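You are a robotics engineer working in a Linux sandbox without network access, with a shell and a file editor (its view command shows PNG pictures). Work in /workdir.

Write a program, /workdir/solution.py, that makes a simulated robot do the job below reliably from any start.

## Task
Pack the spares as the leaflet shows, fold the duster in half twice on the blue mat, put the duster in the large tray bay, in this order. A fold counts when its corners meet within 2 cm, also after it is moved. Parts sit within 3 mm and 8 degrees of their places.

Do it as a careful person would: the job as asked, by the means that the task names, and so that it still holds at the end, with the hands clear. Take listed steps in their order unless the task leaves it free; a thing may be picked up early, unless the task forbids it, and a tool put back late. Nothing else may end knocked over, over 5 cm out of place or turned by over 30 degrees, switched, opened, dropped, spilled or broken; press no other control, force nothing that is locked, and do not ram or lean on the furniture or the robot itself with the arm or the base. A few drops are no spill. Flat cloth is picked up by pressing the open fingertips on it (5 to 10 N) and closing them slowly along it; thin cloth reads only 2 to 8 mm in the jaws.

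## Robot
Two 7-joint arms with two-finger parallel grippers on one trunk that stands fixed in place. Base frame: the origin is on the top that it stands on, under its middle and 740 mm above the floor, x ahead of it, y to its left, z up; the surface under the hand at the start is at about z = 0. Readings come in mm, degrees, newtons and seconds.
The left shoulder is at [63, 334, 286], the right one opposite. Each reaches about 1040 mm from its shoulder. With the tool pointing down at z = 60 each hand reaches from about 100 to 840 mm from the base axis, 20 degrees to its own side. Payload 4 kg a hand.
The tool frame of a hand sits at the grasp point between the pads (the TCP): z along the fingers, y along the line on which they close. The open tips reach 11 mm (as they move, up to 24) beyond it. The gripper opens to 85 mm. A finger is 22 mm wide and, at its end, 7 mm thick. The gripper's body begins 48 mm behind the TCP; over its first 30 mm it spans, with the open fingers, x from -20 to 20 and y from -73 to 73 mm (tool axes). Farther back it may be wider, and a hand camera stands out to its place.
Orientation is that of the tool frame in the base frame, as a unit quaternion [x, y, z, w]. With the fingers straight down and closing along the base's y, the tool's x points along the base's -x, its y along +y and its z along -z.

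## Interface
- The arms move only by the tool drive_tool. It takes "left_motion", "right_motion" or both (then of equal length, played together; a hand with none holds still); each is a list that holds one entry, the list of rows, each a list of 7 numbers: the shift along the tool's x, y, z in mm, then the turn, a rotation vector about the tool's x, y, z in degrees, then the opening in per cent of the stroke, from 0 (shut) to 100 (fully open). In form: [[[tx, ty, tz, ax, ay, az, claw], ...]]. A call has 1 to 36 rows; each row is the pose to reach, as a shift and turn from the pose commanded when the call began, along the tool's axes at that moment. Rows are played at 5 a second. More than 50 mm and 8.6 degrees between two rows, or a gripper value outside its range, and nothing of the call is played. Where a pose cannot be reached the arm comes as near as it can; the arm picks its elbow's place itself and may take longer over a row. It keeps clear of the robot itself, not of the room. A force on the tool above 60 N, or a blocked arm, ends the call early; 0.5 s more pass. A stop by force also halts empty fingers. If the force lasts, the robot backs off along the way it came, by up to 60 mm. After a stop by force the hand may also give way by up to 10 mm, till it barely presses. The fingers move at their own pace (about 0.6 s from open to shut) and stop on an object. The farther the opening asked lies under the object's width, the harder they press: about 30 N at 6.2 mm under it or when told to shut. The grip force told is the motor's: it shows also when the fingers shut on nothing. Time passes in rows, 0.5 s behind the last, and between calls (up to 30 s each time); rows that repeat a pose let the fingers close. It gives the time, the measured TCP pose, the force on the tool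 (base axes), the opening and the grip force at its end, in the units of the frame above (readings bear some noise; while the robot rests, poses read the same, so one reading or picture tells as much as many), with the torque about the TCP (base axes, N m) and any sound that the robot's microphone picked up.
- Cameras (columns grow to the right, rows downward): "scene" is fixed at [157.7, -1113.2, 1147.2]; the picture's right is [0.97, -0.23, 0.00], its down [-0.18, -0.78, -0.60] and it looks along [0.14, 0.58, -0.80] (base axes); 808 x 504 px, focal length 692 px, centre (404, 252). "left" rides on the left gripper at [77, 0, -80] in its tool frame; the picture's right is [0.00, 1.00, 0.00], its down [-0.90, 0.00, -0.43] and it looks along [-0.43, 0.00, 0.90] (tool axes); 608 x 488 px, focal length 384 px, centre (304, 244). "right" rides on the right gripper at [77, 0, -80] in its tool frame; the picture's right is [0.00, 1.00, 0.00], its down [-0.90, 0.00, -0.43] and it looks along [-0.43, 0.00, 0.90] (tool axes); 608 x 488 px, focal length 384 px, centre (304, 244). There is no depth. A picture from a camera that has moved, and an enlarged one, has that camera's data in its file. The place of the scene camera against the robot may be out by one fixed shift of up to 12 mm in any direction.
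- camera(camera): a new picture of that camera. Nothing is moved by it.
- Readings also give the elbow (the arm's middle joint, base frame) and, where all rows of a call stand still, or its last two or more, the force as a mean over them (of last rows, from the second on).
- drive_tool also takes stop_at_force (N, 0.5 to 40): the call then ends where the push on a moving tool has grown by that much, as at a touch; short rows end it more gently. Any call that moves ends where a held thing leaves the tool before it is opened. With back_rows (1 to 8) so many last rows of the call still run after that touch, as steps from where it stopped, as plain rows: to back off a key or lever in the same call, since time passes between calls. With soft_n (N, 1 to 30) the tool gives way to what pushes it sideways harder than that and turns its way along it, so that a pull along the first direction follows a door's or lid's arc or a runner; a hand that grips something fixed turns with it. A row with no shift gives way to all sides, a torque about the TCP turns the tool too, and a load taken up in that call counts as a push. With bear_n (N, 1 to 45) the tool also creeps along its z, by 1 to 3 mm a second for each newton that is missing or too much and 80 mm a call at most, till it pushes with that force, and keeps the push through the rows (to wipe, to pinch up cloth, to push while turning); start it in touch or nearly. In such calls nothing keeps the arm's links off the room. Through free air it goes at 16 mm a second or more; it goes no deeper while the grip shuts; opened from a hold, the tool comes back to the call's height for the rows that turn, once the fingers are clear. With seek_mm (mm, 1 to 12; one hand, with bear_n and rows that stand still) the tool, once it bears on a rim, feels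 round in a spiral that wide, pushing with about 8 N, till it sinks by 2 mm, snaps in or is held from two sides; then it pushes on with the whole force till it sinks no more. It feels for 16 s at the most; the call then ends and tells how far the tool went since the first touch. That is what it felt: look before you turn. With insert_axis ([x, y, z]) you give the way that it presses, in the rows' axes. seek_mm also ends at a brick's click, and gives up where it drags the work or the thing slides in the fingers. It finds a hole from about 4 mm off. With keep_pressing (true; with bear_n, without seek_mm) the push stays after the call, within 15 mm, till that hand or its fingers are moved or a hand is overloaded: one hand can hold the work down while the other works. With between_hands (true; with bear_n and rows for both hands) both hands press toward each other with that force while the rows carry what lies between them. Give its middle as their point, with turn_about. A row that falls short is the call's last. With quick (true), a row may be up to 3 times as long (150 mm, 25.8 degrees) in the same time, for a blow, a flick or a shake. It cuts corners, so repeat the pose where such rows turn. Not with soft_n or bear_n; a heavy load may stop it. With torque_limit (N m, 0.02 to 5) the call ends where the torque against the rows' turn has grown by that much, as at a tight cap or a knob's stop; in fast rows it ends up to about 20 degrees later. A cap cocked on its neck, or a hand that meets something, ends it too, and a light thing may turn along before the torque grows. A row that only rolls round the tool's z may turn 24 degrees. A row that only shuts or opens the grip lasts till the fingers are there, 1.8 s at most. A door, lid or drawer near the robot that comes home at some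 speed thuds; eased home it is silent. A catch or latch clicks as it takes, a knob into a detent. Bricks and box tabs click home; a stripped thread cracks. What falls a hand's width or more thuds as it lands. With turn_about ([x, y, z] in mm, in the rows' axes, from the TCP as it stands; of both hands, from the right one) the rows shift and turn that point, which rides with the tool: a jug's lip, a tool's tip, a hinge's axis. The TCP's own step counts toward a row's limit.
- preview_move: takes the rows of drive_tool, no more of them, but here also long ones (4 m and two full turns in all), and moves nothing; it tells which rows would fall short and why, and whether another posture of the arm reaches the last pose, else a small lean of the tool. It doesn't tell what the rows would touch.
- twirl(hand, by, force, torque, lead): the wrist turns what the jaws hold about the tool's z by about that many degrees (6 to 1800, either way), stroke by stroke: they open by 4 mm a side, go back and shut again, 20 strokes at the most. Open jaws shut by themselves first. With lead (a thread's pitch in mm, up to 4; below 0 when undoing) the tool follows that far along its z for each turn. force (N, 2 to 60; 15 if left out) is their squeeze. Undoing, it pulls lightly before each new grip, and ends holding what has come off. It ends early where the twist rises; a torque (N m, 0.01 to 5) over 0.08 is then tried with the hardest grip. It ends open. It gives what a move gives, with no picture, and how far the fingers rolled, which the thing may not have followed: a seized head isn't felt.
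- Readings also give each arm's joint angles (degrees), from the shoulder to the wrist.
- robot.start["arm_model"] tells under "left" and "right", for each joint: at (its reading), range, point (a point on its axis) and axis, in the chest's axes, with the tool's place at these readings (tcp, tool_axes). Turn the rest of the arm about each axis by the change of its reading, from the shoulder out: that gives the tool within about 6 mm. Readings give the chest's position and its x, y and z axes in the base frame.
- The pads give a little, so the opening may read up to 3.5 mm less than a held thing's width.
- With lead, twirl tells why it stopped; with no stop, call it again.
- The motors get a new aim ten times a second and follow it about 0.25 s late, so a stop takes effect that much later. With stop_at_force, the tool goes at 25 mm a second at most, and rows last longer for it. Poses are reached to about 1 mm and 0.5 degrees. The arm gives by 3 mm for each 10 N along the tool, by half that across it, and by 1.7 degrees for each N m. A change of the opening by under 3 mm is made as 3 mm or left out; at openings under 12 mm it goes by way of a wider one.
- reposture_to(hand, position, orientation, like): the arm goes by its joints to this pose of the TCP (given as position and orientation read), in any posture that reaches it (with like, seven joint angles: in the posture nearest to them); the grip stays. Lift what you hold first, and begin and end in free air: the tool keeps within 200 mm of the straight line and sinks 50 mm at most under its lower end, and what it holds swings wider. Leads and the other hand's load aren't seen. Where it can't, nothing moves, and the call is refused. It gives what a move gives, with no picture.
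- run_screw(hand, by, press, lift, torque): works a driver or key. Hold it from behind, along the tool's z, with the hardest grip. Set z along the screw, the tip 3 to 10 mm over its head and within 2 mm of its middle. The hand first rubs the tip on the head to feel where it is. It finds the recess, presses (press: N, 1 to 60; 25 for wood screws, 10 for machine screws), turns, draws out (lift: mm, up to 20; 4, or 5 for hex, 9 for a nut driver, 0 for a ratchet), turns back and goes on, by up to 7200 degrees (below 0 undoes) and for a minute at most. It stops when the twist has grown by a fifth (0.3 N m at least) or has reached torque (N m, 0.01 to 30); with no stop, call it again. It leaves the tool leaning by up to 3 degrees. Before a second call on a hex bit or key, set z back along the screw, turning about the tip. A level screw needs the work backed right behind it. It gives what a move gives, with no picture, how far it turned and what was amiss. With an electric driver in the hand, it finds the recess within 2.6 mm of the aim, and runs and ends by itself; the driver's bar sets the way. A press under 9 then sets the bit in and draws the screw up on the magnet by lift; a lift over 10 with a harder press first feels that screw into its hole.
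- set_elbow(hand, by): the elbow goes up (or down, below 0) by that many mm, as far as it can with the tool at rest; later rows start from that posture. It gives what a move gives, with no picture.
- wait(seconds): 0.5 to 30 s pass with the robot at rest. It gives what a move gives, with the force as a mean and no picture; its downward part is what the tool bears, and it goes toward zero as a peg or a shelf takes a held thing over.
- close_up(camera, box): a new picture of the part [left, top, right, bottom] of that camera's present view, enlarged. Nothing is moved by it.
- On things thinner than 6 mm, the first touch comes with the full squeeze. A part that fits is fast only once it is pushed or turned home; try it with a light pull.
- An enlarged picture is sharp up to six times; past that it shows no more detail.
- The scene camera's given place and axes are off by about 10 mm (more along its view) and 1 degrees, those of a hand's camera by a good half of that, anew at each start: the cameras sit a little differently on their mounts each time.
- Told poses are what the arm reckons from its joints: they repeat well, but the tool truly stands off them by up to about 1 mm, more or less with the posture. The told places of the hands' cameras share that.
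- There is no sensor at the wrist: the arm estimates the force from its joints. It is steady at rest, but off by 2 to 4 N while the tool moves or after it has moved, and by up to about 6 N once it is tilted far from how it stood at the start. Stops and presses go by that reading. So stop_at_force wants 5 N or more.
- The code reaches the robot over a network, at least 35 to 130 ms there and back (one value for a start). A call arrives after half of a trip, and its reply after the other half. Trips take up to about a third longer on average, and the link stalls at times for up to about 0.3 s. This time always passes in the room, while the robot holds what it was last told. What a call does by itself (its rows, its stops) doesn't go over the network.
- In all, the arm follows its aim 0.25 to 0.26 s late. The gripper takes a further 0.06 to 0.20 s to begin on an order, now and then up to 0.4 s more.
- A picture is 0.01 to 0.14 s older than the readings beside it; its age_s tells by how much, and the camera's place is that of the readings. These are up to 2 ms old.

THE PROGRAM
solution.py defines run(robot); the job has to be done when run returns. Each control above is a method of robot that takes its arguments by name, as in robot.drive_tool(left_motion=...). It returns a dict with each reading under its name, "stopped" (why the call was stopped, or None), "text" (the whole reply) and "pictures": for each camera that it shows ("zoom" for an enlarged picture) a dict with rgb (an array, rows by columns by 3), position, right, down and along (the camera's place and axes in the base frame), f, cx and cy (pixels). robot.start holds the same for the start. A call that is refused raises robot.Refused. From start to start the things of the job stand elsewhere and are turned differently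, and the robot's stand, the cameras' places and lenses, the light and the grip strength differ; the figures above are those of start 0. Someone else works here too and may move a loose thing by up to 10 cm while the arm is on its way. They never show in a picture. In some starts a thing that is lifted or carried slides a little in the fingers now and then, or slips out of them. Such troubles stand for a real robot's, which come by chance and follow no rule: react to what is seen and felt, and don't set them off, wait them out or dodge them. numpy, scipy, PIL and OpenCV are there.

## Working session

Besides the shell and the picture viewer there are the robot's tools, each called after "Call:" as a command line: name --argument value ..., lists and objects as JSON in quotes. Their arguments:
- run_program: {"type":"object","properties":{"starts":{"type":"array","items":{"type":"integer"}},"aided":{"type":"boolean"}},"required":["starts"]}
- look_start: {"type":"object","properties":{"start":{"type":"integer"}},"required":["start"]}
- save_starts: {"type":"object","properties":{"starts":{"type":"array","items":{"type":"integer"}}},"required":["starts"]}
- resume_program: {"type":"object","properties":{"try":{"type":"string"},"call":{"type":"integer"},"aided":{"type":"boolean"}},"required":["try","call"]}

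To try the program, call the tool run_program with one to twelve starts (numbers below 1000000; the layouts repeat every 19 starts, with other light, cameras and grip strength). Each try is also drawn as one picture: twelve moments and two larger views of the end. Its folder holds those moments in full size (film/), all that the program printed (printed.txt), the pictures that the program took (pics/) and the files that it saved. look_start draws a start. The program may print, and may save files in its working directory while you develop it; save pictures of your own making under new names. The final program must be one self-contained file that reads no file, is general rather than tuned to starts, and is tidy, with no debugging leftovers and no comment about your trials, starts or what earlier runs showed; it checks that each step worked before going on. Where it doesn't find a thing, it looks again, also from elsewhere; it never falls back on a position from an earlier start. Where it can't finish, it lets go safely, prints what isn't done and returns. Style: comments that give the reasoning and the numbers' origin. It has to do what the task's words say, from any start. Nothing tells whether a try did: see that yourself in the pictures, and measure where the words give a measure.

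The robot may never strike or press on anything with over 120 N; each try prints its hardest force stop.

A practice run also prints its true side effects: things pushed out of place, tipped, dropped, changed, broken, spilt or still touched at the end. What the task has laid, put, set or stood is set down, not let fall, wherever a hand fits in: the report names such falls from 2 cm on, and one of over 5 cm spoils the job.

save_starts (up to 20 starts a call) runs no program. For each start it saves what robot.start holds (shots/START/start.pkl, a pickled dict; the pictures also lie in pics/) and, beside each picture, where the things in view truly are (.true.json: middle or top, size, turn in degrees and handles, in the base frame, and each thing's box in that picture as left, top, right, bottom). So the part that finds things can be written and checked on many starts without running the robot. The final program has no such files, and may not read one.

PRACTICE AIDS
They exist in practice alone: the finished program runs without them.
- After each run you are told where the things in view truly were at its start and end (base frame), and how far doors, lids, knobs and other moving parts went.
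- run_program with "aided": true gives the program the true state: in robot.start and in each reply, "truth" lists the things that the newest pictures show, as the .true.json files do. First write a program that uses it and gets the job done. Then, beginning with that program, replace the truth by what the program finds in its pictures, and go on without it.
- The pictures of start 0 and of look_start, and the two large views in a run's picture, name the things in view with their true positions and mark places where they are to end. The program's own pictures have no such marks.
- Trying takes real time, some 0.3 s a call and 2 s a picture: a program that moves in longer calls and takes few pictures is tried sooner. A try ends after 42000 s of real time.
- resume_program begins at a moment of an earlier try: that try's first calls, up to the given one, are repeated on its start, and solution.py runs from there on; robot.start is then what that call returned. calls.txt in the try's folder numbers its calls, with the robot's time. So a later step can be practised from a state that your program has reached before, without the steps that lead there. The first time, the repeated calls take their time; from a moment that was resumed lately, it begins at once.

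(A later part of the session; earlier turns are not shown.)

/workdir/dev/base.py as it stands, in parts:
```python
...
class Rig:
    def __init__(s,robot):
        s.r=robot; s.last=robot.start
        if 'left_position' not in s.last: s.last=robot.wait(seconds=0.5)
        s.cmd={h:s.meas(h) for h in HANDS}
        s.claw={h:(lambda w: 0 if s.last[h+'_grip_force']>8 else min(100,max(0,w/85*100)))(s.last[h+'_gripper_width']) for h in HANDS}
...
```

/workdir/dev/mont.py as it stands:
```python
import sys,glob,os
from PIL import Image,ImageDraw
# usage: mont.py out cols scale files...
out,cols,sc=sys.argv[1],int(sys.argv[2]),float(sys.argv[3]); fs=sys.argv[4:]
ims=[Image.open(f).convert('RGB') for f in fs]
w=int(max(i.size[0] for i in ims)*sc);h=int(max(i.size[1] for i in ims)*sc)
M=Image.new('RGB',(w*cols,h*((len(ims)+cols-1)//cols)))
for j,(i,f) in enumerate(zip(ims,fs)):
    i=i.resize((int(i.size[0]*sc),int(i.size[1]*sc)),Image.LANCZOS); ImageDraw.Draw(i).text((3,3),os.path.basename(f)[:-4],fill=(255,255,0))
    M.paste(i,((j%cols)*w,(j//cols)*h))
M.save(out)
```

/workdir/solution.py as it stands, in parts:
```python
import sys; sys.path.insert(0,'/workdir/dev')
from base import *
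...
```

Call:
run_program --starts '[7,9,0,14]' --aided true

```text
start 7: the program ran to its end; ended at 55 s after 36 calls; force stops 0; side effects: none; picture: runs/035_start7/film.png
truly, at the start (base frame, mm): spares tray middle [354.0, -403.0, 12.0], turned -45.0 degrees; red wire nozzle middle [575.0, -561.0, 23.0], turned -18.0 degrees; yellow wire nozzle middle [359.0, -650.0, 23.0], turned -48.0 degrees; green wire nozzle middle [539.0, -516.0, 23.0], turned -22.0 degrees; spare sensor middle [571.0, -323.0, 23.0], turned -23.0 degrees; oil dropper middle [484.0, -583.0, 37.0], turned -52.0 degrees; grease pot middle [453.0, -638.0, 16.0], turned -64.0 degrees; test wire spool middle [504.0, -468.0, 17.0], turned -46.0 degrees; fuse pack middle [433.0, -551.0, 16.0], turned -58.0 degrees; duster middle [148.0, -157.0, 23.0], its own corners [[51.0, -182.0, 16.0], [137.0, -205.0, 5.0], [158.0, -205.0, 18.0], [185.0, -83.0, 4.0]], 24% lying open; blue mat top [124.0, -166.0, 3.0], turned -45.0 degrees; large tray bay top [309.0, -448.0, 4.0], turned -45.0 degrees; leaflet middle [614.0, -134.0, 133.0], turned -49.0 degrees
truly, at the end (base frame, mm): spares tray middle [354.0, -403.0, 12.0], turned -45.0 degrees; red wire nozzle middle [575.0, -561.0, 23.0], turned -18.0 degrees; yellow wire nozzle middle [359.0, -650.0, 23.0], turned -48.0 degrees; green wire nozzle middle [539.0, -516.0, 23.0], turned -22.0 degrees; spare sensor middle [571.0, -323.0, 23.0], turned -23.0 degrees; oil dropper middle [484.0, -583.0, 37.0], turned -52.0 degrees; grease pot middle [453.0, -638.0, 16.0], turned -64.0 degrees; test wire spool middle [504.0, -468.0, 17.0], turned -46.0 degrees; fuse pack middle [433.0, -551.0, 16.0], turned -58.0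 degrees; duster middle [148.0, -157.0, 23.0], its own corners [[51.0, -182.0, 16.0], [137.0, -205.0, 5.0], [158.0, -205.0, 18.0], [185.0, -83.0, 4.0]], 24% lying open; blue mat top [124.0, -166.0, 3.0], turned -45.0 degrees; large tray bay top [309.0, -448.0, 4.0], turned -45.0 degrees
  STOP None ['row 10 (row 10: joint 6 at its end (1 is at the shoulder); short by 24.0 mm and 2.0 degree']
  OFF left 221.3 [ 414.  -188.2  298.4] [ 482.4 -390.   238.5]
  STOP None ['row 12 (row 12: joint 4 at its end (1 is at the shoulder); short by 12.0 mm and 8.0 degree']
  OFF left 38.4 [ 365.6 -297.5  273.1] [ 397.9 -316.7  265. ]
  OFF left 37.2 [ 201.2 -143.4  335.9] [ 180.7 -173.1  344.6]

start 9: the program ran to its end; ended at 53 s after 36 calls; force stops 0; side effects: none; picture: runs/035_start9/film.png
truly, at the start (base frame, mm): spares tray middle [354.0, -403.0, 12.0], turned -45.0 degrees; red wire nozzle middle [556.0, -579.0, 23.0], turned -59.0 degrees; yellow wire nozzle middle [342.0, -650.0, 23.0], turned -50.0 degrees; green wire nozzle middle [552.0, -517.0, 23.0], turned -19.0 degrees; spare sensor middle [527.0, -463.0, 23.0], turned -31.0 degrees; oil dropper middle [606.0, -474.0, 37.0], turned -43.0 degrees; grease pot middle [410.0, -589.0, 16.0], turned -84.0 degrees; test wire spool middle [490.0, -496.0, 17.0], turned -53.0 degrees; fuse pack middle [462.0, -541.0, 16.0], turned -55.0 degrees; duster middle [148.0, -157.0, 23.0], its own corners [[51.0, -182.0, 16.0], [137.0, -205.0, 5.0], [158.0, -205.0, 18.0], [185.0, -83.0, 4.0]], 24% lying open; blue mat top [124.0, -166.0, 3.0], turned -45.0 degrees; large tray bay top [309.0, -448.0, 4.0], turned -45.0 degrees; leaflet middle [575.0, -81.0, 133.0], turned -63.0 degrees
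truly, at the end (base frame, mm): spares tray middle [354.0, -403.0, 12.0], turned -45.0 degrees; red wire nozzle middle [556.0, -579.0, 23.0], turned -59.0 degrees; yellow wire nozzle middle [342.0, -650.0, 23.0], turned -50.0 degrees; green wire nozzle middle [552.0, -517.0, 23.0], turned -19.0 degrees; spare sensor middle [527.0, -463.0, 23.0], turned -31.0 degrees; oil dropper middle [606.0, -474.0, 37.0], turned -43.0 degrees; grease pot middle [410.0, -589.0, 16.0], turned -84.0 degrees; test wire spool middle [490.0, -496.0, 17.0], turned -53.0 degrees; fuse pack middle [462.0, -541.0, 16.0], turned -55.0 degrees; duster middle [148.0, -157.0, 23.0], its own corners [[51.0, -182.0, 16.0], [137.0, -205.0, 5.0], [158.0, -205.0, 18.0], [185.0, -83.0, 4.0]], 24% lying open; blue mat top [124.0, -166.0, 3.0], turned -45.0 degrees; large tray bay top [309.0, -448.0, 4.0], turned -45.0 degrees; leaflet middle [575.0, -81.0, 133.0], turned -63.0 degrees
  STOP None ['row 10 (row 10: joint 6 at its end (1 is at the shoulder); short by 23.0 mm and 2.0 degree']
  OFF left 220.5 [ 414.1 -188.8  297.5] [ 482.4 -390.   238.5]
  STOP None ['row 12 (row 12: joint 4 at its end (1 is at the shoulder); short by 12.0 mm and 8.0 degree']
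  OFF left 38.5 [ 365.7 -297.3  273.5] [ 397.9 -316.7  265. ]
  OFF left 37.3 [ 201.3 -143.3  335.9] [ 180.7 -173.1  344.6]

start 0: the program ran to its end; ended at 49 s after 36 calls; force stops 0; side effects: none; picture: runs/035_start0/film.png
truly, at the start (base frame, mm): spares tray middle [389.0, -438.0, 12.0], turned -45.0 degrees; red wire nozzle middle [608.0, -462.0, 23.0], turned -26.0 degrees; yellow wire nozzle middle [434.0, -600.0, 23.0], turned -18.0 degrees; green wire nozzle middle [576.0, -572.0, 23.0], turned -57.0 degrees; spare sensor middle [660.0, -409.0, 23.0], turned -68.0 degrees; oil dropper middle [600.0, -630.0, 37.0], turned -82.0 degrees; grease pot middle [521.0, -691.0, 16.0], turned -14.0 degrees; test wire spool middle [541.0, -516.0, 17.0], turned -57.0 degrees; fuse pack middle [497.0, -552.0, 16.0], turned -34.0 degrees; duster middle [184.0, -192.0, 23.0], its own corners [[86.0, -217.0, 16.0], [173.0, -241.0, 5.0], [193.0, -240.0, 18.0], [220.0, -118.0, 4.0]], 24% lying open; blue mat top [159.0, -202.0, 3.0], turned -45.0 degrees; large tray bay top [344.0, -483.0, 4.0], turned -45.0 degrees; leaflet middle [567.0, -94.0, 133.0], turned -63.0 degrees
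truly, at the end (base frame, mm): spares tray middle [389.0, -438.0, 12.0], turned -45.0 degrees; red wire nozzle middle [608.0, -462.0, 23.0], turned -26.0 degrees; yellow wire nozzle middle [434.0, -600.0, 23.0], turned -18.0 degrees; green wire nozzle middle [576.0, -572.0, 23.0], turned -57.0 degrees; spare sensor middle [660.0, -409.0, 23.0], turned -68.0 degrees; oil dropper middle [600.0, -630.0, 37.0], turned -82.0 degrees; grease pot middle [521.0, -691.0, 16.0], turned -14.0 degrees; test wire spool middle [541.0, -516.0, 17.0], turned -57.0 degrees; fuse pack middle [497.0, -552.0, 16.0], turned -34.0 degrees; duster middle [184.0, -192.0, 23.0], its own corners [[86.0, -217.0, 16.0], [173.0, -241.0, 5.0], [193.0, -240.0, 18.0], [220.0, -118.0, 4.0]], 24% lying open; blue mat top [159.0, -202.0, 3.0], turned -45.0 degrees; large tray bay top [344.0, -483.0, 4.0], turned -45.0 degrees
  STOP None ['row 2 (row 2: joint 6 at its end (1 is at the shoulder); short by 20.0 mm and 0.0 degrees)']
  OFF left 330.2 [537.7 -75.8 360.6] [300. 150. 400.]
  OFF left 494.6 [188.9 -55.2 237.7] [ 517.4 -425.   238.5]
  STOP None ['row 12 (row 12: joint 4, 6 at its end (1 is at the shoulder); short by 11.0 mm and 3.0 deg']
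  OFF left 536.5 [-100.3 -292.2  261.8] [ 432.9 -351.7  265. ]
  STOP None ['row 1 (row 1: joint 4, 6 at its end (1 is at the shoulder); short by 27.0 mm and 7.0 degre']
  OFF left 336.3 [ -99.1 -292.4  261.8] [ 215.7 -208.1  344.6]

start 14: the program ran to its end; ended at 52 s after 36 calls; force stops 0; side effects: none; picture: runs/035_start14/film.png
truly, at the start (base frame, mm): spares tray middle [354.0, -403.0, 12.0], turned -45.0 degrees; red wire nozzle middle [533.0, -618.0, 23.0], turned -32.0 degrees; yellow wire nozzle middle [360.0, -636.0, 23.0], turned -33.0 degrees; green wire nozzle middle [491.0, -592.0, 23.0], turned -45.0 degrees; spare sensor middle [532.0, -480.0, 23.0], turned -50.0 degrees; oil dropper middle [661.0, -452.0, 37.0], turned -53.0 degrees; grease pot middle [431.0, -642.0, 16.0], turned -54.0 degrees; test wire spool middle [595.0, -417.0, 17.0], turned -19.0 degrees; fuse pack middle [493.0, -501.0, 16.0], turned -59.0 degrees; duster middle [148.0, -157.0, 23.0], its own corners [[51.0, -182.0, 16.0], [137.0, -205.0, 5.0], [158.0, -205.0, 18.0], [185.0, -83.0, 4.0]], 24% lying open; blue mat top [124.0, -166.0, 3.0], turned -45.0 degrees; large tray bay top [309.0, -448.0, 4.0], turned -45.0 degrees; leaflet middle [593.0, -137.0, 133.0], turned -58.0 degrees
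truly, at the end (base frame, mm): spares tray middle [354.0, -403.0, 12.0], turned -45.0 degrees; red wire nozzle middle [533.0, -618.0, 23.0], turned -32.0 degrees; yellow wire nozzle middle [360.0, -636.0, 23.0], turned -33.0 degrees; green wire nozzle middle [491.0, -592.0, 23.0], turned -45.0 degrees; spare sensor middle [532.0, -480.0, 23.0], turned -50.0 degrees; oil dropper middle [661.0, -452.0, 37.0], turned -53.0 degrees; grease pot middle [431.0, -642.0, 16.0], turned -54.0 degrees; test wire spool middle [595.0, -417.0, 17.0], turned -19.0 degrees; fuse pack middle [493.0, -501.0, 16.0], turned -59.0 degrees; duster middle [148.0, -157.0, 23.0], its own corners [[51.0, -182.0, 16.0], [137.0, -205.0, 5.0], [158.0, -205.0, 18.0], [185.0, -83.0, 4.0]], 24% lying open; blue mat top [124.0, -166.0, 3.0], turned -45.0 degrees; large tray bay top [309.0, -448.0, 4.0], turned -45.0 degrees
  STOP None ['row 10 (row 10: joint 6 at its end (1 is at the shoulder); short by 23.0 mm and 2.0 degree']
  OFF left 220.4 [ 414.1 -189.   297.9] [ 482.4 -390.   238.5]
  STOP None ['row 12 (row 12: joint 4 at its end (1 is at the shoulder); short by 12.0 mm and 8.0 degree']
  OFF left 38.4 [ 366.  -297.   273.2] [ 397.9 -316.7  265. ]
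  OFF left 36.8 [ 200.7 -143.3  336.6] [ 180.7 -173.1  344.6]
```

```bash
cd /workdir; ls runs/035_start7/pics/*.png | xargs -n1 basename | tr '\n' ' '; python3 dev/mont.py tmp/m.png 4 0.66 $(ls runs/035_start7/pics/*right.png | sed -n '2p;4p;7p;8,15p') $(ls runs/035_start7/pics/*left.png | tail -1)
```

```text
000_left.png 000_right.png 000_scene.png 004_right.png 006_right.png 009_right.png 011_right.png 013_right.png 016_right.png 018_right.png 020_right.png 023_right.png 025_right.png 028_right.png 030_right.png 032_right.png 035_right.png 039_left.png 041_left.png 044_left.png 
```

View /workdir/tmp/m.png

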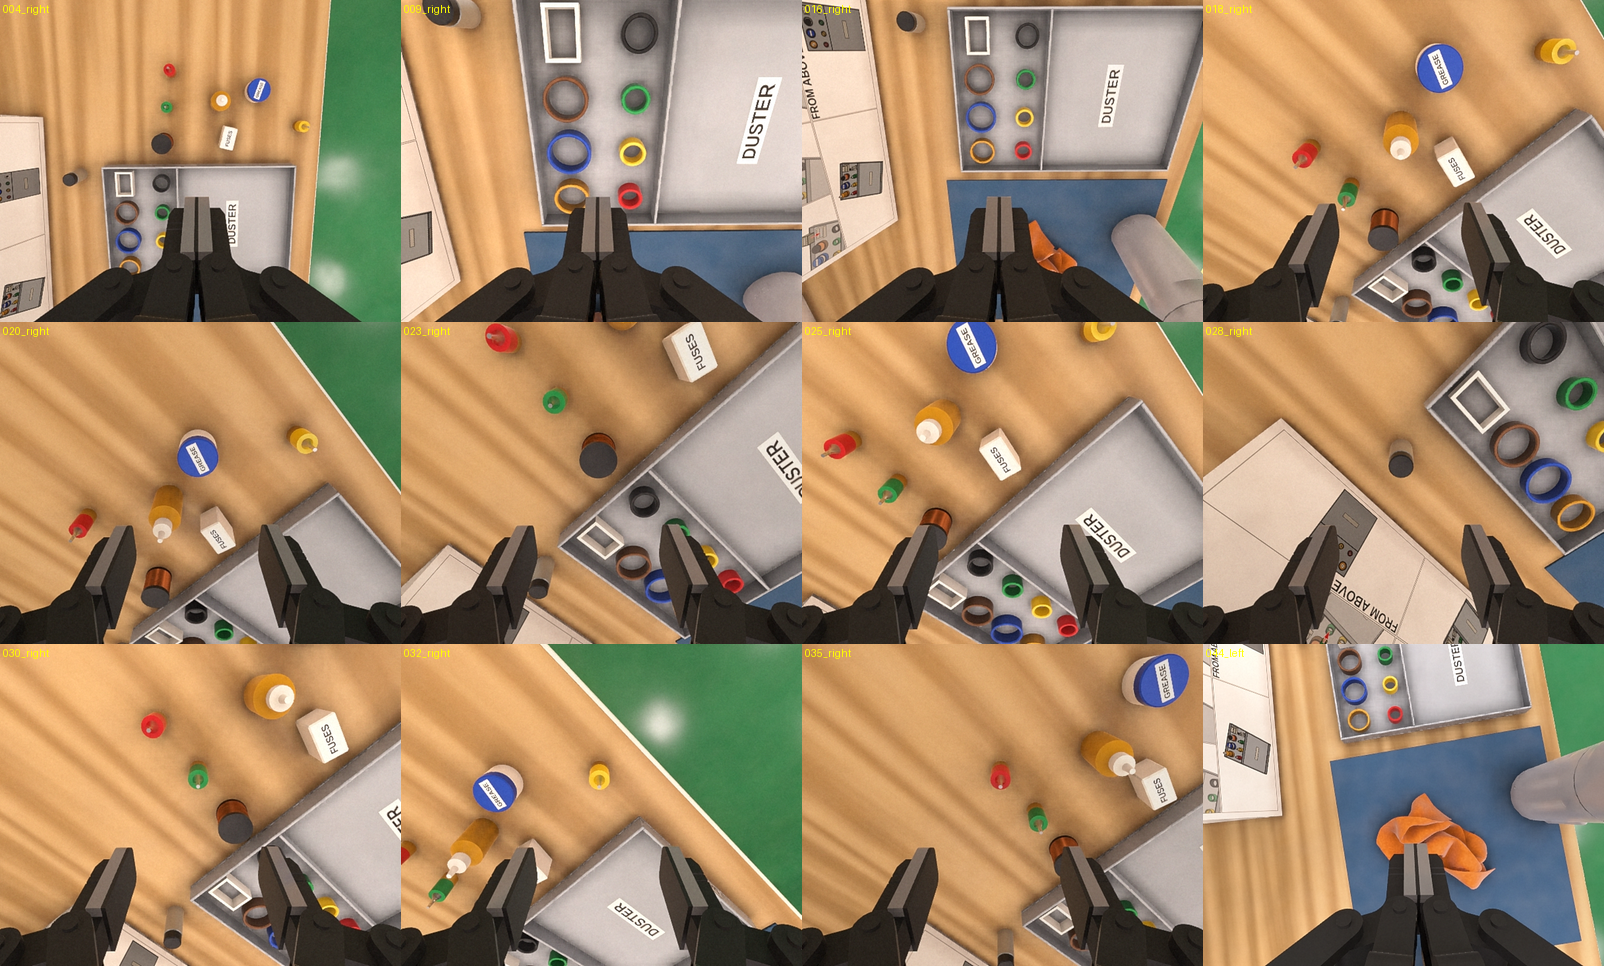

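```bash
cd /workdir
cat > dev/v0.py <<'E'
import numpy as np, cv2, pickle
from scipy.spatial.transform import Rotation as Rot
from scipy.optimize import least_squares
from scipy import ndimage as ndi
np.set_printoptions(precision=2,suppress=True,linewidth=160)
class View:
    def __init__(s,pic,fix=np.zeros(6)):
        s.rgb=np.asarray(pic['rgb'],np.float32); s.pic=pic; s.f,s.c=pic['f'],np.array([pic['cx'],pic['cy']])-0.5
        A=np.array([pic['right'],pic['down'],pic['along']],float).T
        s.A0=Rot.from_matrix(A).as_matrix(); s.p0=np.array(pic['position'],float); s.set(fix)
    def set(s,fix):
        s.p=s.p0+s.A0@fix[:3]; s.A=s.A0@Rot.from_rotvec(np.radians(fix[3:6])).as_matrix()
        s.fs=1+(fix[6] if len(fix)>6 else 0); s.k=fix[7] if len(fix)>7 else 0
    def project(s,P):
        q=(np.asarray(P,float)-s.p)@s.A; n=q[...,:2]/q[...,2:]
        return n*(1+s.k*(n**2).sum(-1,keepdims=True))*s.f*s.fs+s.c
    def hit(s,px,z):
        d=np.concatenate([(np.asarray(px,float)-s.c)/s.f,np.ones(np.shape(px)[:-1]+(1,))],-1)@s.A.T
        return s.p+d*((z-s.p[2])/d[...,2:])
    def plan(s,c,z,half,res,img=None):
        g=np.arange(-half,half+res/2,res); X,Y=np.meshgrid(c[0]+g,c[1]+g,indexing='ij')
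        px=s.project(np.stack([X,Y,np.full_like(X,z)],-1)).astype(np.float32)
        return cv2.remap(s.rgb if img is None else img,px[...,0],px[...,1],cv2.INTER_LINEAR,borderValue=(np.nan,)*3)
def circle(r,n=48):
    a=np.arange(n)*2*np.pi/n; N=np.c_[np.cos(a),np.sin(a)]; return r*N,N
def edge_map(v,c,z,pts,nrm,reach,res=.5):
    half=np.ceil(reach+np.abs(pts).max()+2)
    I=np.log(v.plan(c,z,half,res)+12); I=cv2.GaussianBlur(I,(0,0),.8)
    gx,gy=np.gradient(I,res,axis=(0,1)); n=int(reach/res); m=int(half/res); S=np.zeros((2*n+1,2*n+1),np.float32)
    for p,w in zip(pts,nrm):
        o=m+p/res
        a=[cv2.getRectSubPix(g,(2*n+1,2*n+1),(float(o[1]),float(o[0]))) for g in (gx,gy)]
        S+=np.nan_to_num(np.sqrt(np.linalg.norm(a[0]*w[0]+a[1]*w[1],axis=2)))
    return S/len(pts)
def peak(S,res):
    i,j=np.unravel_index(S[1:-1,1:-1].argmax(),np.array(S.shape)-2); i+=1;j+=1
    q=lambda a,b,c:.5*(a-c)/min(a-2*b+c,-1e-9)
    return (np.array([i+q(*S[i-1:i+2,j]),j+q(*S[i,j-1:j+2])])-(len(S)-1)/2)*res,S[i,j]
def load(s,run='035'):
    return pickle.load(open(f'/workdir/runs/{run}_start{s}/data.pkl','rb'))
U=np.array([.7071,-.7071]);V=np.array([.7071,.7071])
E
cat > tmp/a.py <<'E'
import sys; sys.path.insert(0,'/workdir/dev')
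from v0 import *
T,D=load(7); tc=np.array(T['spares tray']['centre'][:2])
v=View(D[2][2]); print(D[2][2].keys())
g=np.arange(-125,125,.25); h=np.arange(20,175,.25)
P=tc+g[None,:,None]*U+h[::-1,None,None]*V
px=v.project(np.concatenate([P,np.full(P.shape[:2]+(1,),16.)],-1)).astype(np.float32)
I=cv2.remap(v.rgb,px[...,0],px[...,1],cv2.INTER_CUBIC).clip(0,255).astype(np.uint8)
for u in range(-120,121,20): cv2.line(I,((u+125)*4,0),((u+125)*4,12),(0,0,0)); cv2.putText(I,str(u),((u+125)*4-10,26),0,.4,(0,0,0))
for w in range(20,175,20): cv2.line(I,(0,(175-w)*4),(12,(175-w)*4),(0,0,0)); cv2.putText(I,str(w),(14,(175-w)*4),0,.4,(0,0,0))
cv2.imwrite('/workdir/tmp/m.png',I[...,::-1])
E
python3 tmp/a.py
```

```text
dict_keys(['position', 'right', 'down', 'along', 'f', 'cx', 'cy', 'age_s', 'rgb'])
```

View /workdir/tmp/m.png

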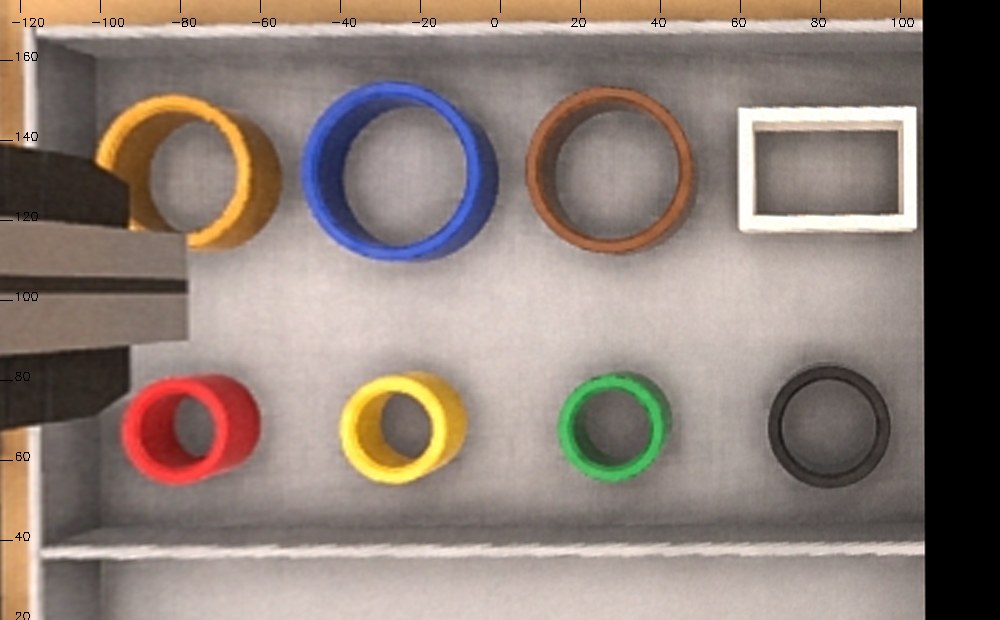

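```bash
cd /workdir; cat > tmp/a.py <<'E'
import sys; sys.path.insert(0,'/workdir/dev')
from v0 import *
RINGS=[(-81,132,15),(-27,132,18),(27,132,16.5),(-81,68,9),(-27,68,9),(27,68,9),(81,68,11)]
FIX={}
for s in (7,9,0,14):
    T,D=load(s); tc=np.array(T['spares tray']['centre'][:2]); obs=[]
    Vs=[View(d[2]) for d in D if d[1]=='right']
    for k,v in enumerate(Vs):
        if not D[k][0].startswith(('ring','survey')): continue
        for j,(u,w,r) in enumerate(RINGS):
            c=tc+u*U+w*V; px=v.project([*c,16])
            if not(30<px[0]<578 and 30<px[1]<265): continue
            a,n=circle(r+1.5);b,_=circle(r+4.5)
            d,sc=peak(edge_map(v,c,16,np.r_[a,b],np.r_[n,n],16),.5)
            obs.append((k,j,v.project([*(c+d),16]),sc))
    def res(x,nf):
        fx=np.r_[x[:nf],np.zeros(8-nf)]; P=np.c_[x[9:].reshape(-1,2),np.full(7,x[8])]
        for v in Vs: v.set(fx)
        return np.r_[np.concatenate([Vs[k].project(P[j])-px for k,j,px,_ in obs]),x[:3]/6*.3,x[3:6]/.6*.3]
    x0=np.r_[np.zeros(8),16,np.concatenate([tc+u*U+w*V for u,w,r in RINGS])]
    for nf in (8,6):
        o=least_squares(res,x0,args=(nf,),loss='soft_l1',f_scale=.3); x=o.x
        e=res(x,nf)[:-6]
        print(s,len(obs),'fix',x[:8].round(3),'z',x[8].round(2),'rms',e.std().round(2),'max',abs(e).max().round(2))
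    print('   ',((x[9:].reshape(-1,2)-tc)@np.c_[U,V]).ravel().round(1), 'score',np.round([min(o[3] for o in obs),max(o[3] for o in obs)],2))
    FIX[s]=x[:6]
pickle.dump(FIX,open('/workdir/tmp/fix.pkl','wb'))
E
python3 tmp/a.py
```

```text
7 33 fix [ 1.71 -1.41  0.32 -0.35  0.17  0.42 -0.01  0.03] z 17.62 rms 1.56 max 10.96
7 33 fix [ 1.69 -1.08  0.84 -0.25  0.16  0.44 -0.22 -1.86] z 17.74 rms 1.61 max 11.18
    [-80.3 129.  -26.6 129.3  27.4 129.3 -80.6  65.  -26.6  65.1  27.6  65.3  81.7  65. ] score [0.48 0.66]
9 33 fix [ 3.93  2.24  1.44  0.55  0.38  0.07 -0.02  0.04] z 20.67 rms 1.61 max 10.04
9 33 fix [ 3.71  2.75  2.11  0.89  0.4   0.07 12.7  -9.35] z 19.5 rms 1.7 max 10.39
    [-77.5 129.5 -25.3 129.4  26.9 129.1 -77.5  67.7 -25.6  67.2  26.7  67.3  79.2  66.7] score [0.4  0.58]
0 33 fix [-1.37 -7.16 -2.81  0.2  -0.56 -0.04  0.    0.03] z 11.34 rms 2.05 max 11.07
0 33 fix [-1.33 -7.54 -2.83  0.04 -0.58 -0.04  6.58 28.32] z 11.85 rms 2.06 max 11.15
    [-80.9 129.6 -26.7 129.2  27.2 128.2 -81.8  65.4 -28.   64.5  26.4  64.2  80.5  63.5] score [0.47 0.67]
14 33 fix [ 1.38  3.41  4.77 -0.33 -0.27 -0.2  -0.02 -0.01] z 28.6 rms 1.73 max 6.84
14 33 fix [ 1.27  3.68  6.46  0.07 -0.24 -0.2  48.84 -4.49] z 26.68 rms 1.77 max 7.09
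    [-81.7 130.5 -25.8 129.2  28.  128.8 -82.4  65.3 -27.1  65.   28.1  65.4  82.8  65.6] score [0.4  0.66]
```

```bash
cd /workdir; cat > tmp/a.py <<'E'
import sys; sys.path.insert(0,'/workdir/dev')
from v0 import *
FIX=pickle.load(open('/workdir/tmp/fix.pkl','rb'))
T,D=load(7); Vs=[View(d[2],FIX[7]) for d in D if d[1]=='right']; out=[]
for n in ['oil dropper','grease pot','test wire spool','fuse pack','spare sensor','green wire nozzle','yellow wire nozzle']:
    c=np.array(T[n]['centre'],float); best=None
    for v in Vs:
        px=v.project(c); d=c-v.p; ob=np.hypot(*d[:2])/np.linalg.norm(d)**1.5
        if 40<px[0]<568 and 30<px[1]<280 and (best is None or ob>best[0]): best=(ob,v)
    v=best[1]; d=c-v.p; t=np.array([d[1],-d[0],0]);t/=np.linalg.norm(t)
    g=np.arange(-25,25,.25); h=np.arange(95,-25,-.25)
    P=np.array([*c[:2],0])+g[None,:,None]*t+h[:,None,None]*np.array([0,0,1.])
    px=v.project(P).astype(np.float32); I=cv2.remap(v.rgb,px[...,0],px[...,1],cv2.INTER_CUBIC).clip(0,255).astype(np.uint8)
    for z in range(0,90,10):
        for x0 in (0,190): cv2.line(I,(x0,(95-z)*4),(x0+10,(95-z)*4),(0,0,0))
        cv2.putText(I,str(z),(10,(95-z)*4+3),0,.35,(0,0,0))
    out.append(I)
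cv2.imwrite('/workdir/tmp/m.png',np.hstack(out)[...,::-1])
E
python3 tmp/a.py
```

```text
(no output)
```

View /workdir/tmp/m.png

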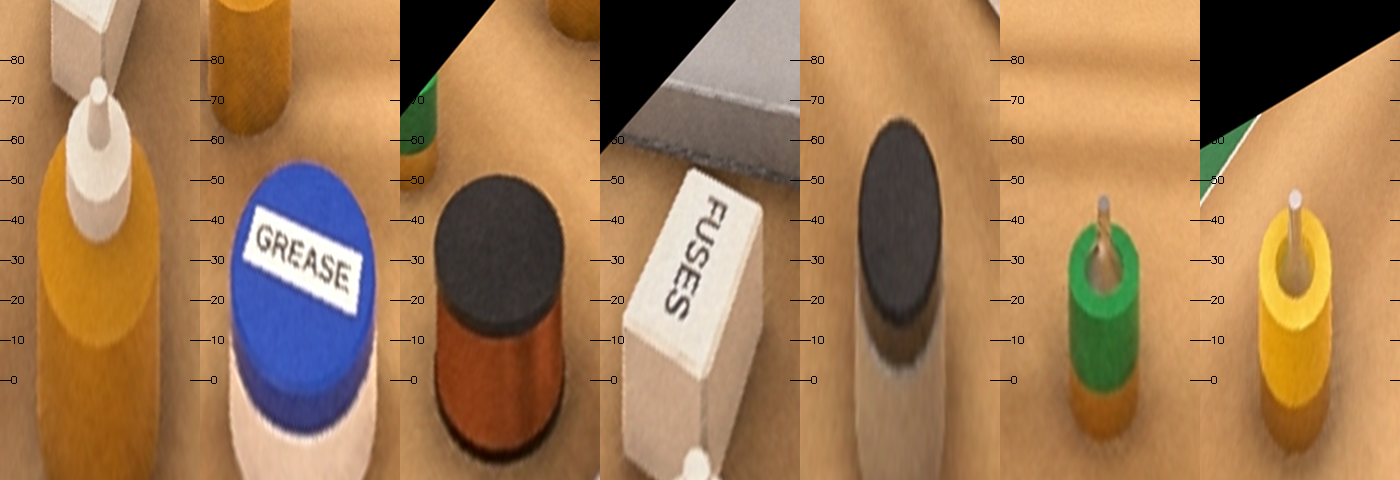

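```bash
cd /workdir; cat > tmp/a.py <<'E'
import sys; sys.path.insert(0,'/workdir/dev')
from v0 import *
FIX=pickle.load(open('/workdir/tmp/fix.pkl','rb'))
def sil(v,c,r,z0,z1):
    o=circle(r)[0]+c[:2]; px=v.project(np.r_[np.c_[o,np.full(48,z0)],np.c_[o,np.full(48,z1)]])
    m=np.zeros(v.rgb.shape[:2],np.uint8); cv2.fillConvexPoly(m,cv2.convexHull((px*16).astype(np.int32)),1,shift=4); return m>0
def stat(v,m,g):
    l=np.log(v.rgb[m]+6)-np.log(g+6); f=np.c_[l[:,0]-l[:,1],l[:,2]-l[:,1],l.max(1)]
    return np.percentile(f,[10,50,90],axis=0).T
R={}
for s in (7,9,0,14):
    T,D=load(s); tc=np.array(T['spares tray']['centre'][:2]); Vs={d[0]:View(d[2],FIX[s]) for d in D if d[1]=='right'}
    gs=[np.median(v.rgb[sil(v,tc+55*U-25*V,25,4,4)],0) for k,v in Vs.items() if k in('survey','ring135_300','ring135_170')]
    print(s,gs); g=gs[1]
    for n,r,z0,z1,k in [('oil dropper',12,4,30,'amber'),('oil dropper',6,52,59,'cap'),('grease pot',16,26,32,'lid'),('test wire spool',13,34,34,'flange'),('test wire spool',13,10,12,'copper'),('fuse pack',9,32,32,'fuse'),('spare sensor',8,40,46,'scap'),('spare sensor',8,5,10,'sbody'),('green wire nozzle',7,12,20,'green'),('yellow wire nozzle',7,12,20,'yellow'),('red wire nozzle',7,12,20,'red')]:
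        v=Vs[n]; R.setdefault(k,[]).append(stat(v,sil(v,np.array(T[n]['centre']),r,z0,z1),g))
    v=Vs['survey']; R.setdefault('wood',[]).append(stat(v,sil(v,tc+330*U+80*V,40,0,0),g))
    v=Vs['oil dropper']; c=np.array(T['oil dropper']['centre']); R.setdefault('woodAO',[]).append(stat(v,sil(v,c,22,0,0)&~sil(v,c,17,0,74),g))
    v=Vs['ring135_300']
    for k,(u,w,r) in dict(ramber=(-81,129,15),rblue=(-27,129,18),rbrown=(27,129,16.5),rred=(-81,65,9),ryellow=(-27,65,9),rgreen=(27,65,9)).items():
        c=tc+u*U+w*V; R.setdefault(k,[]).append(stat(v,sil(v,c,r+4,16,16)&~sil(v,c,r+2,16,16),g))
    R.setdefault('mat',[]).append(stat(v,sil(v,tc-180*U+130*V,20,3,3),g))
for k,x in R.items(): 
    x=np.array(x); print(f'{k:8}','a',x[:,0,1],[x[:,0,0].min().round(2),x[:,0,2].max().round(2)],'b',x[:,1,1],[x[:,1,0].min().round(2),x[:,1,2].max().round(2)],'L',x[:,2,1])
E
python3 tmp/a.py | sed 's/np.float32//g'
```

```text
7 [array([208., 195., 188.], dtype=float32), array([221., 208., 200.], dtype=float32), array([209., 196., 190.], dtype=float32)]
9 [array([167., 168., 172.], dtype=float32), array([141., 142., 146.], dtype=float32), array([164., 165., 170.], dtype=float32)]
0 [array([214., 206., 205.], dtype=float32), array([192., 184., 183.], dtype=float32), array([206., 199., 198.], dtype=float32)]
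14 [array([191., 193., 197.], dtype=float32), array([193., 196., 200.], dtype=float32), array([190., 193., 197.], dtype=float32)]
amber    a [0.36 0.37 0.36 0.38] [np.float64(0.01), np.float64(0.42)] b [-1.08 -1.07 -1.05 -1.05] [np.float64(-1.48), np.float64(-0.06)] L [-0.01  0.12  0.09  0.05]
cap      a [0.02 0.06 0.04 0.06] [np.float64(-0.02), np.float64(0.17)] b [-0.06 -0.08 -0.09 -0.09] [np.float64(-0.2), np.float64(-0.05)] L [0.14 0.31 0.26 0.24]
lid      a [-0.33 -0.3  -0.31 -0.28] [np.float64(-0.42), np.float64(0.02)] b [0.7  0.71 0.7  0.69] [np.float64(-0.03), np.float64(0.77)] L [-0.13  0.    0.01  0.06]
flange   a [0.04 0.05 0.05 0.06] [np.float64(0.01), np.float64(0.09)] b [ 0.   -0.03 -0.01 -0.03] [np.float64(-0.07), np.float64(0.02)] L [-1.15 -1.06 -1.08 -1.06]
copper   a [0.05 0.07 0.05 0.06] [np.float64(0.02), np.float64(0.68)] b [-0.01 -0.05 -0.03 -0.05] [np.float64(-0.84), np.float64(0.02)] L [-1.16 -1.04 -1.1  -1.06]
fuse     a [-0.04  0.02  0.01  0.01] [np.float64(-0.06), np.float64(0.1)] b [-0.02 -0.04 -0.05 -0.04] [np.float64(-0.18), np.float64(0.01)] L [0.18 0.37 0.28 0.27]
scap     a [0.04 0.06 0.05 0.06] [np.float64(0.01), np.float64(0.23)] b [-0.01 -0.05 -0.04 -0.04] [np.float64(-0.36), np.float64(0.02)] L [-1.13 -1.04 -0.96 -1.02]
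sbody    a [0.17 0.18 0.15 0.18] [np.float64(0.04), np.float64(0.23)] b [-0.23 -0.21 -0.19 -0.24] [np.float64(-0.33), np.float64(-0.01)] L [-0.91 -0.41 -0.87 -0.3 ]
green    a [-0.64 -0.52 -0.67 -0.37] [np.float64(-0.96), np.float64(-0.01)] b [-0.59 -0.63 -0.58 -0.63] [np.float64(-0.72), np.float64(-0.49)] L [-0.43 -0.27 -0.34 -0.55]
yellow   a [0.19 0.23 0.22 0.25] [np.float64(0.11), np.float64(0.31)] b [-1.19 -1.55 -1.44 -1.54] [np.float64(-1.8), np.float64(-0.86)] L [0.06 0.17 0.18 0.09]
red      a [1.19 1.12 1.16 1.02] [np.float64(0.52), np.float64(1.43)] b [-0.2  -0.23 -0.08 -0.3 ] [np.float64(-0.55), np.float64(0.01)] L [-0.17  0.07 -0.01  0.01]
wood     a [0.22 0.23 0.22 0.23] [np.float64(0.2), np.float64(0.26)] b [-0.38 -0.39 -0.39 -0.39] [np.float64(-0.44), np.float64(-0.36)] L [0.05 0.29 0.2  0.14]
woodAO   a [0.27 0.25 0.24 0.26] [np.float64(0.22), np.float64(0.29)] b [-0.41 -0.4  -0.39 -0.4 ] [np.float64(-0.44), np.float64(-0.37)] L [-0.28 -0.03 -0.08 -0.1 ]
ramber   a [0.25 0.29 0.23 0.26] [np.float64(0.08), np.float64(0.34)] b [-0.58 -0.59 -0.53 -0.38] [np.float64(-0.75), np.float64(-0.09)] L [ 0.04  0.17 -0.06 -0.49]
rblue    a [-0.2  -0.17 -0.22 -0.15] [np.float64(-0.39), np.float64(-0.01)] b [0.6  0.53 0.59 0.5 ] [np.float64(0.07), np.float64(0.72)] L [-0.15  0.03 -0.11 -0.38]
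rbrown   a [0.31 0.25 0.29 0.27] [np.float64(0.03), np.float64(0.36)] b [-0.23 -0.16 -0.23 -0.17] [np.float64(-0.33), np.float64(-0.02)] L [-0.41 -0.26 -0.43 -0.47]
rred     a [0.89 0.82 0.8  0.74] [np.float64(0.22), np.float64(1.15)] b [ 0.02 -0.01  0.   -0.01] [np.float64(-0.04), np.float64(0.04)] L [-0.02  0.15 -0.02 -0.34]
ryellow  a [0.07 0.15 0.11 0.2 ] [np.float64(0.04), np.float64(0.26)] b [-0.65 -0.68 -0.78 -0.96] [np.float64(-1.29), np.float64(-0.24)] L [0.13 0.31 0.25 0.01]
rgreen   a [-0.67 -0.55 -0.7  -0.71] [np.float64(-0.86), np.float64(-0.13)] b [-0.46 -0.43 -0.47 -0.5 ] [np.float64(-0.56), np.float64(-0.11)] L [-0.28 -0.12 -0.2  -0.27]
mat      a [-0.27  0.09 -0.29 -0.29] [np.float64(-0.32), np.float64(0.14)] b [ 0.24 -0.07  0.24  0.23] [np.float64(-0.12), np.float64(0.26)] L [-0.45 -0.36 -0.35 -0.47]
```

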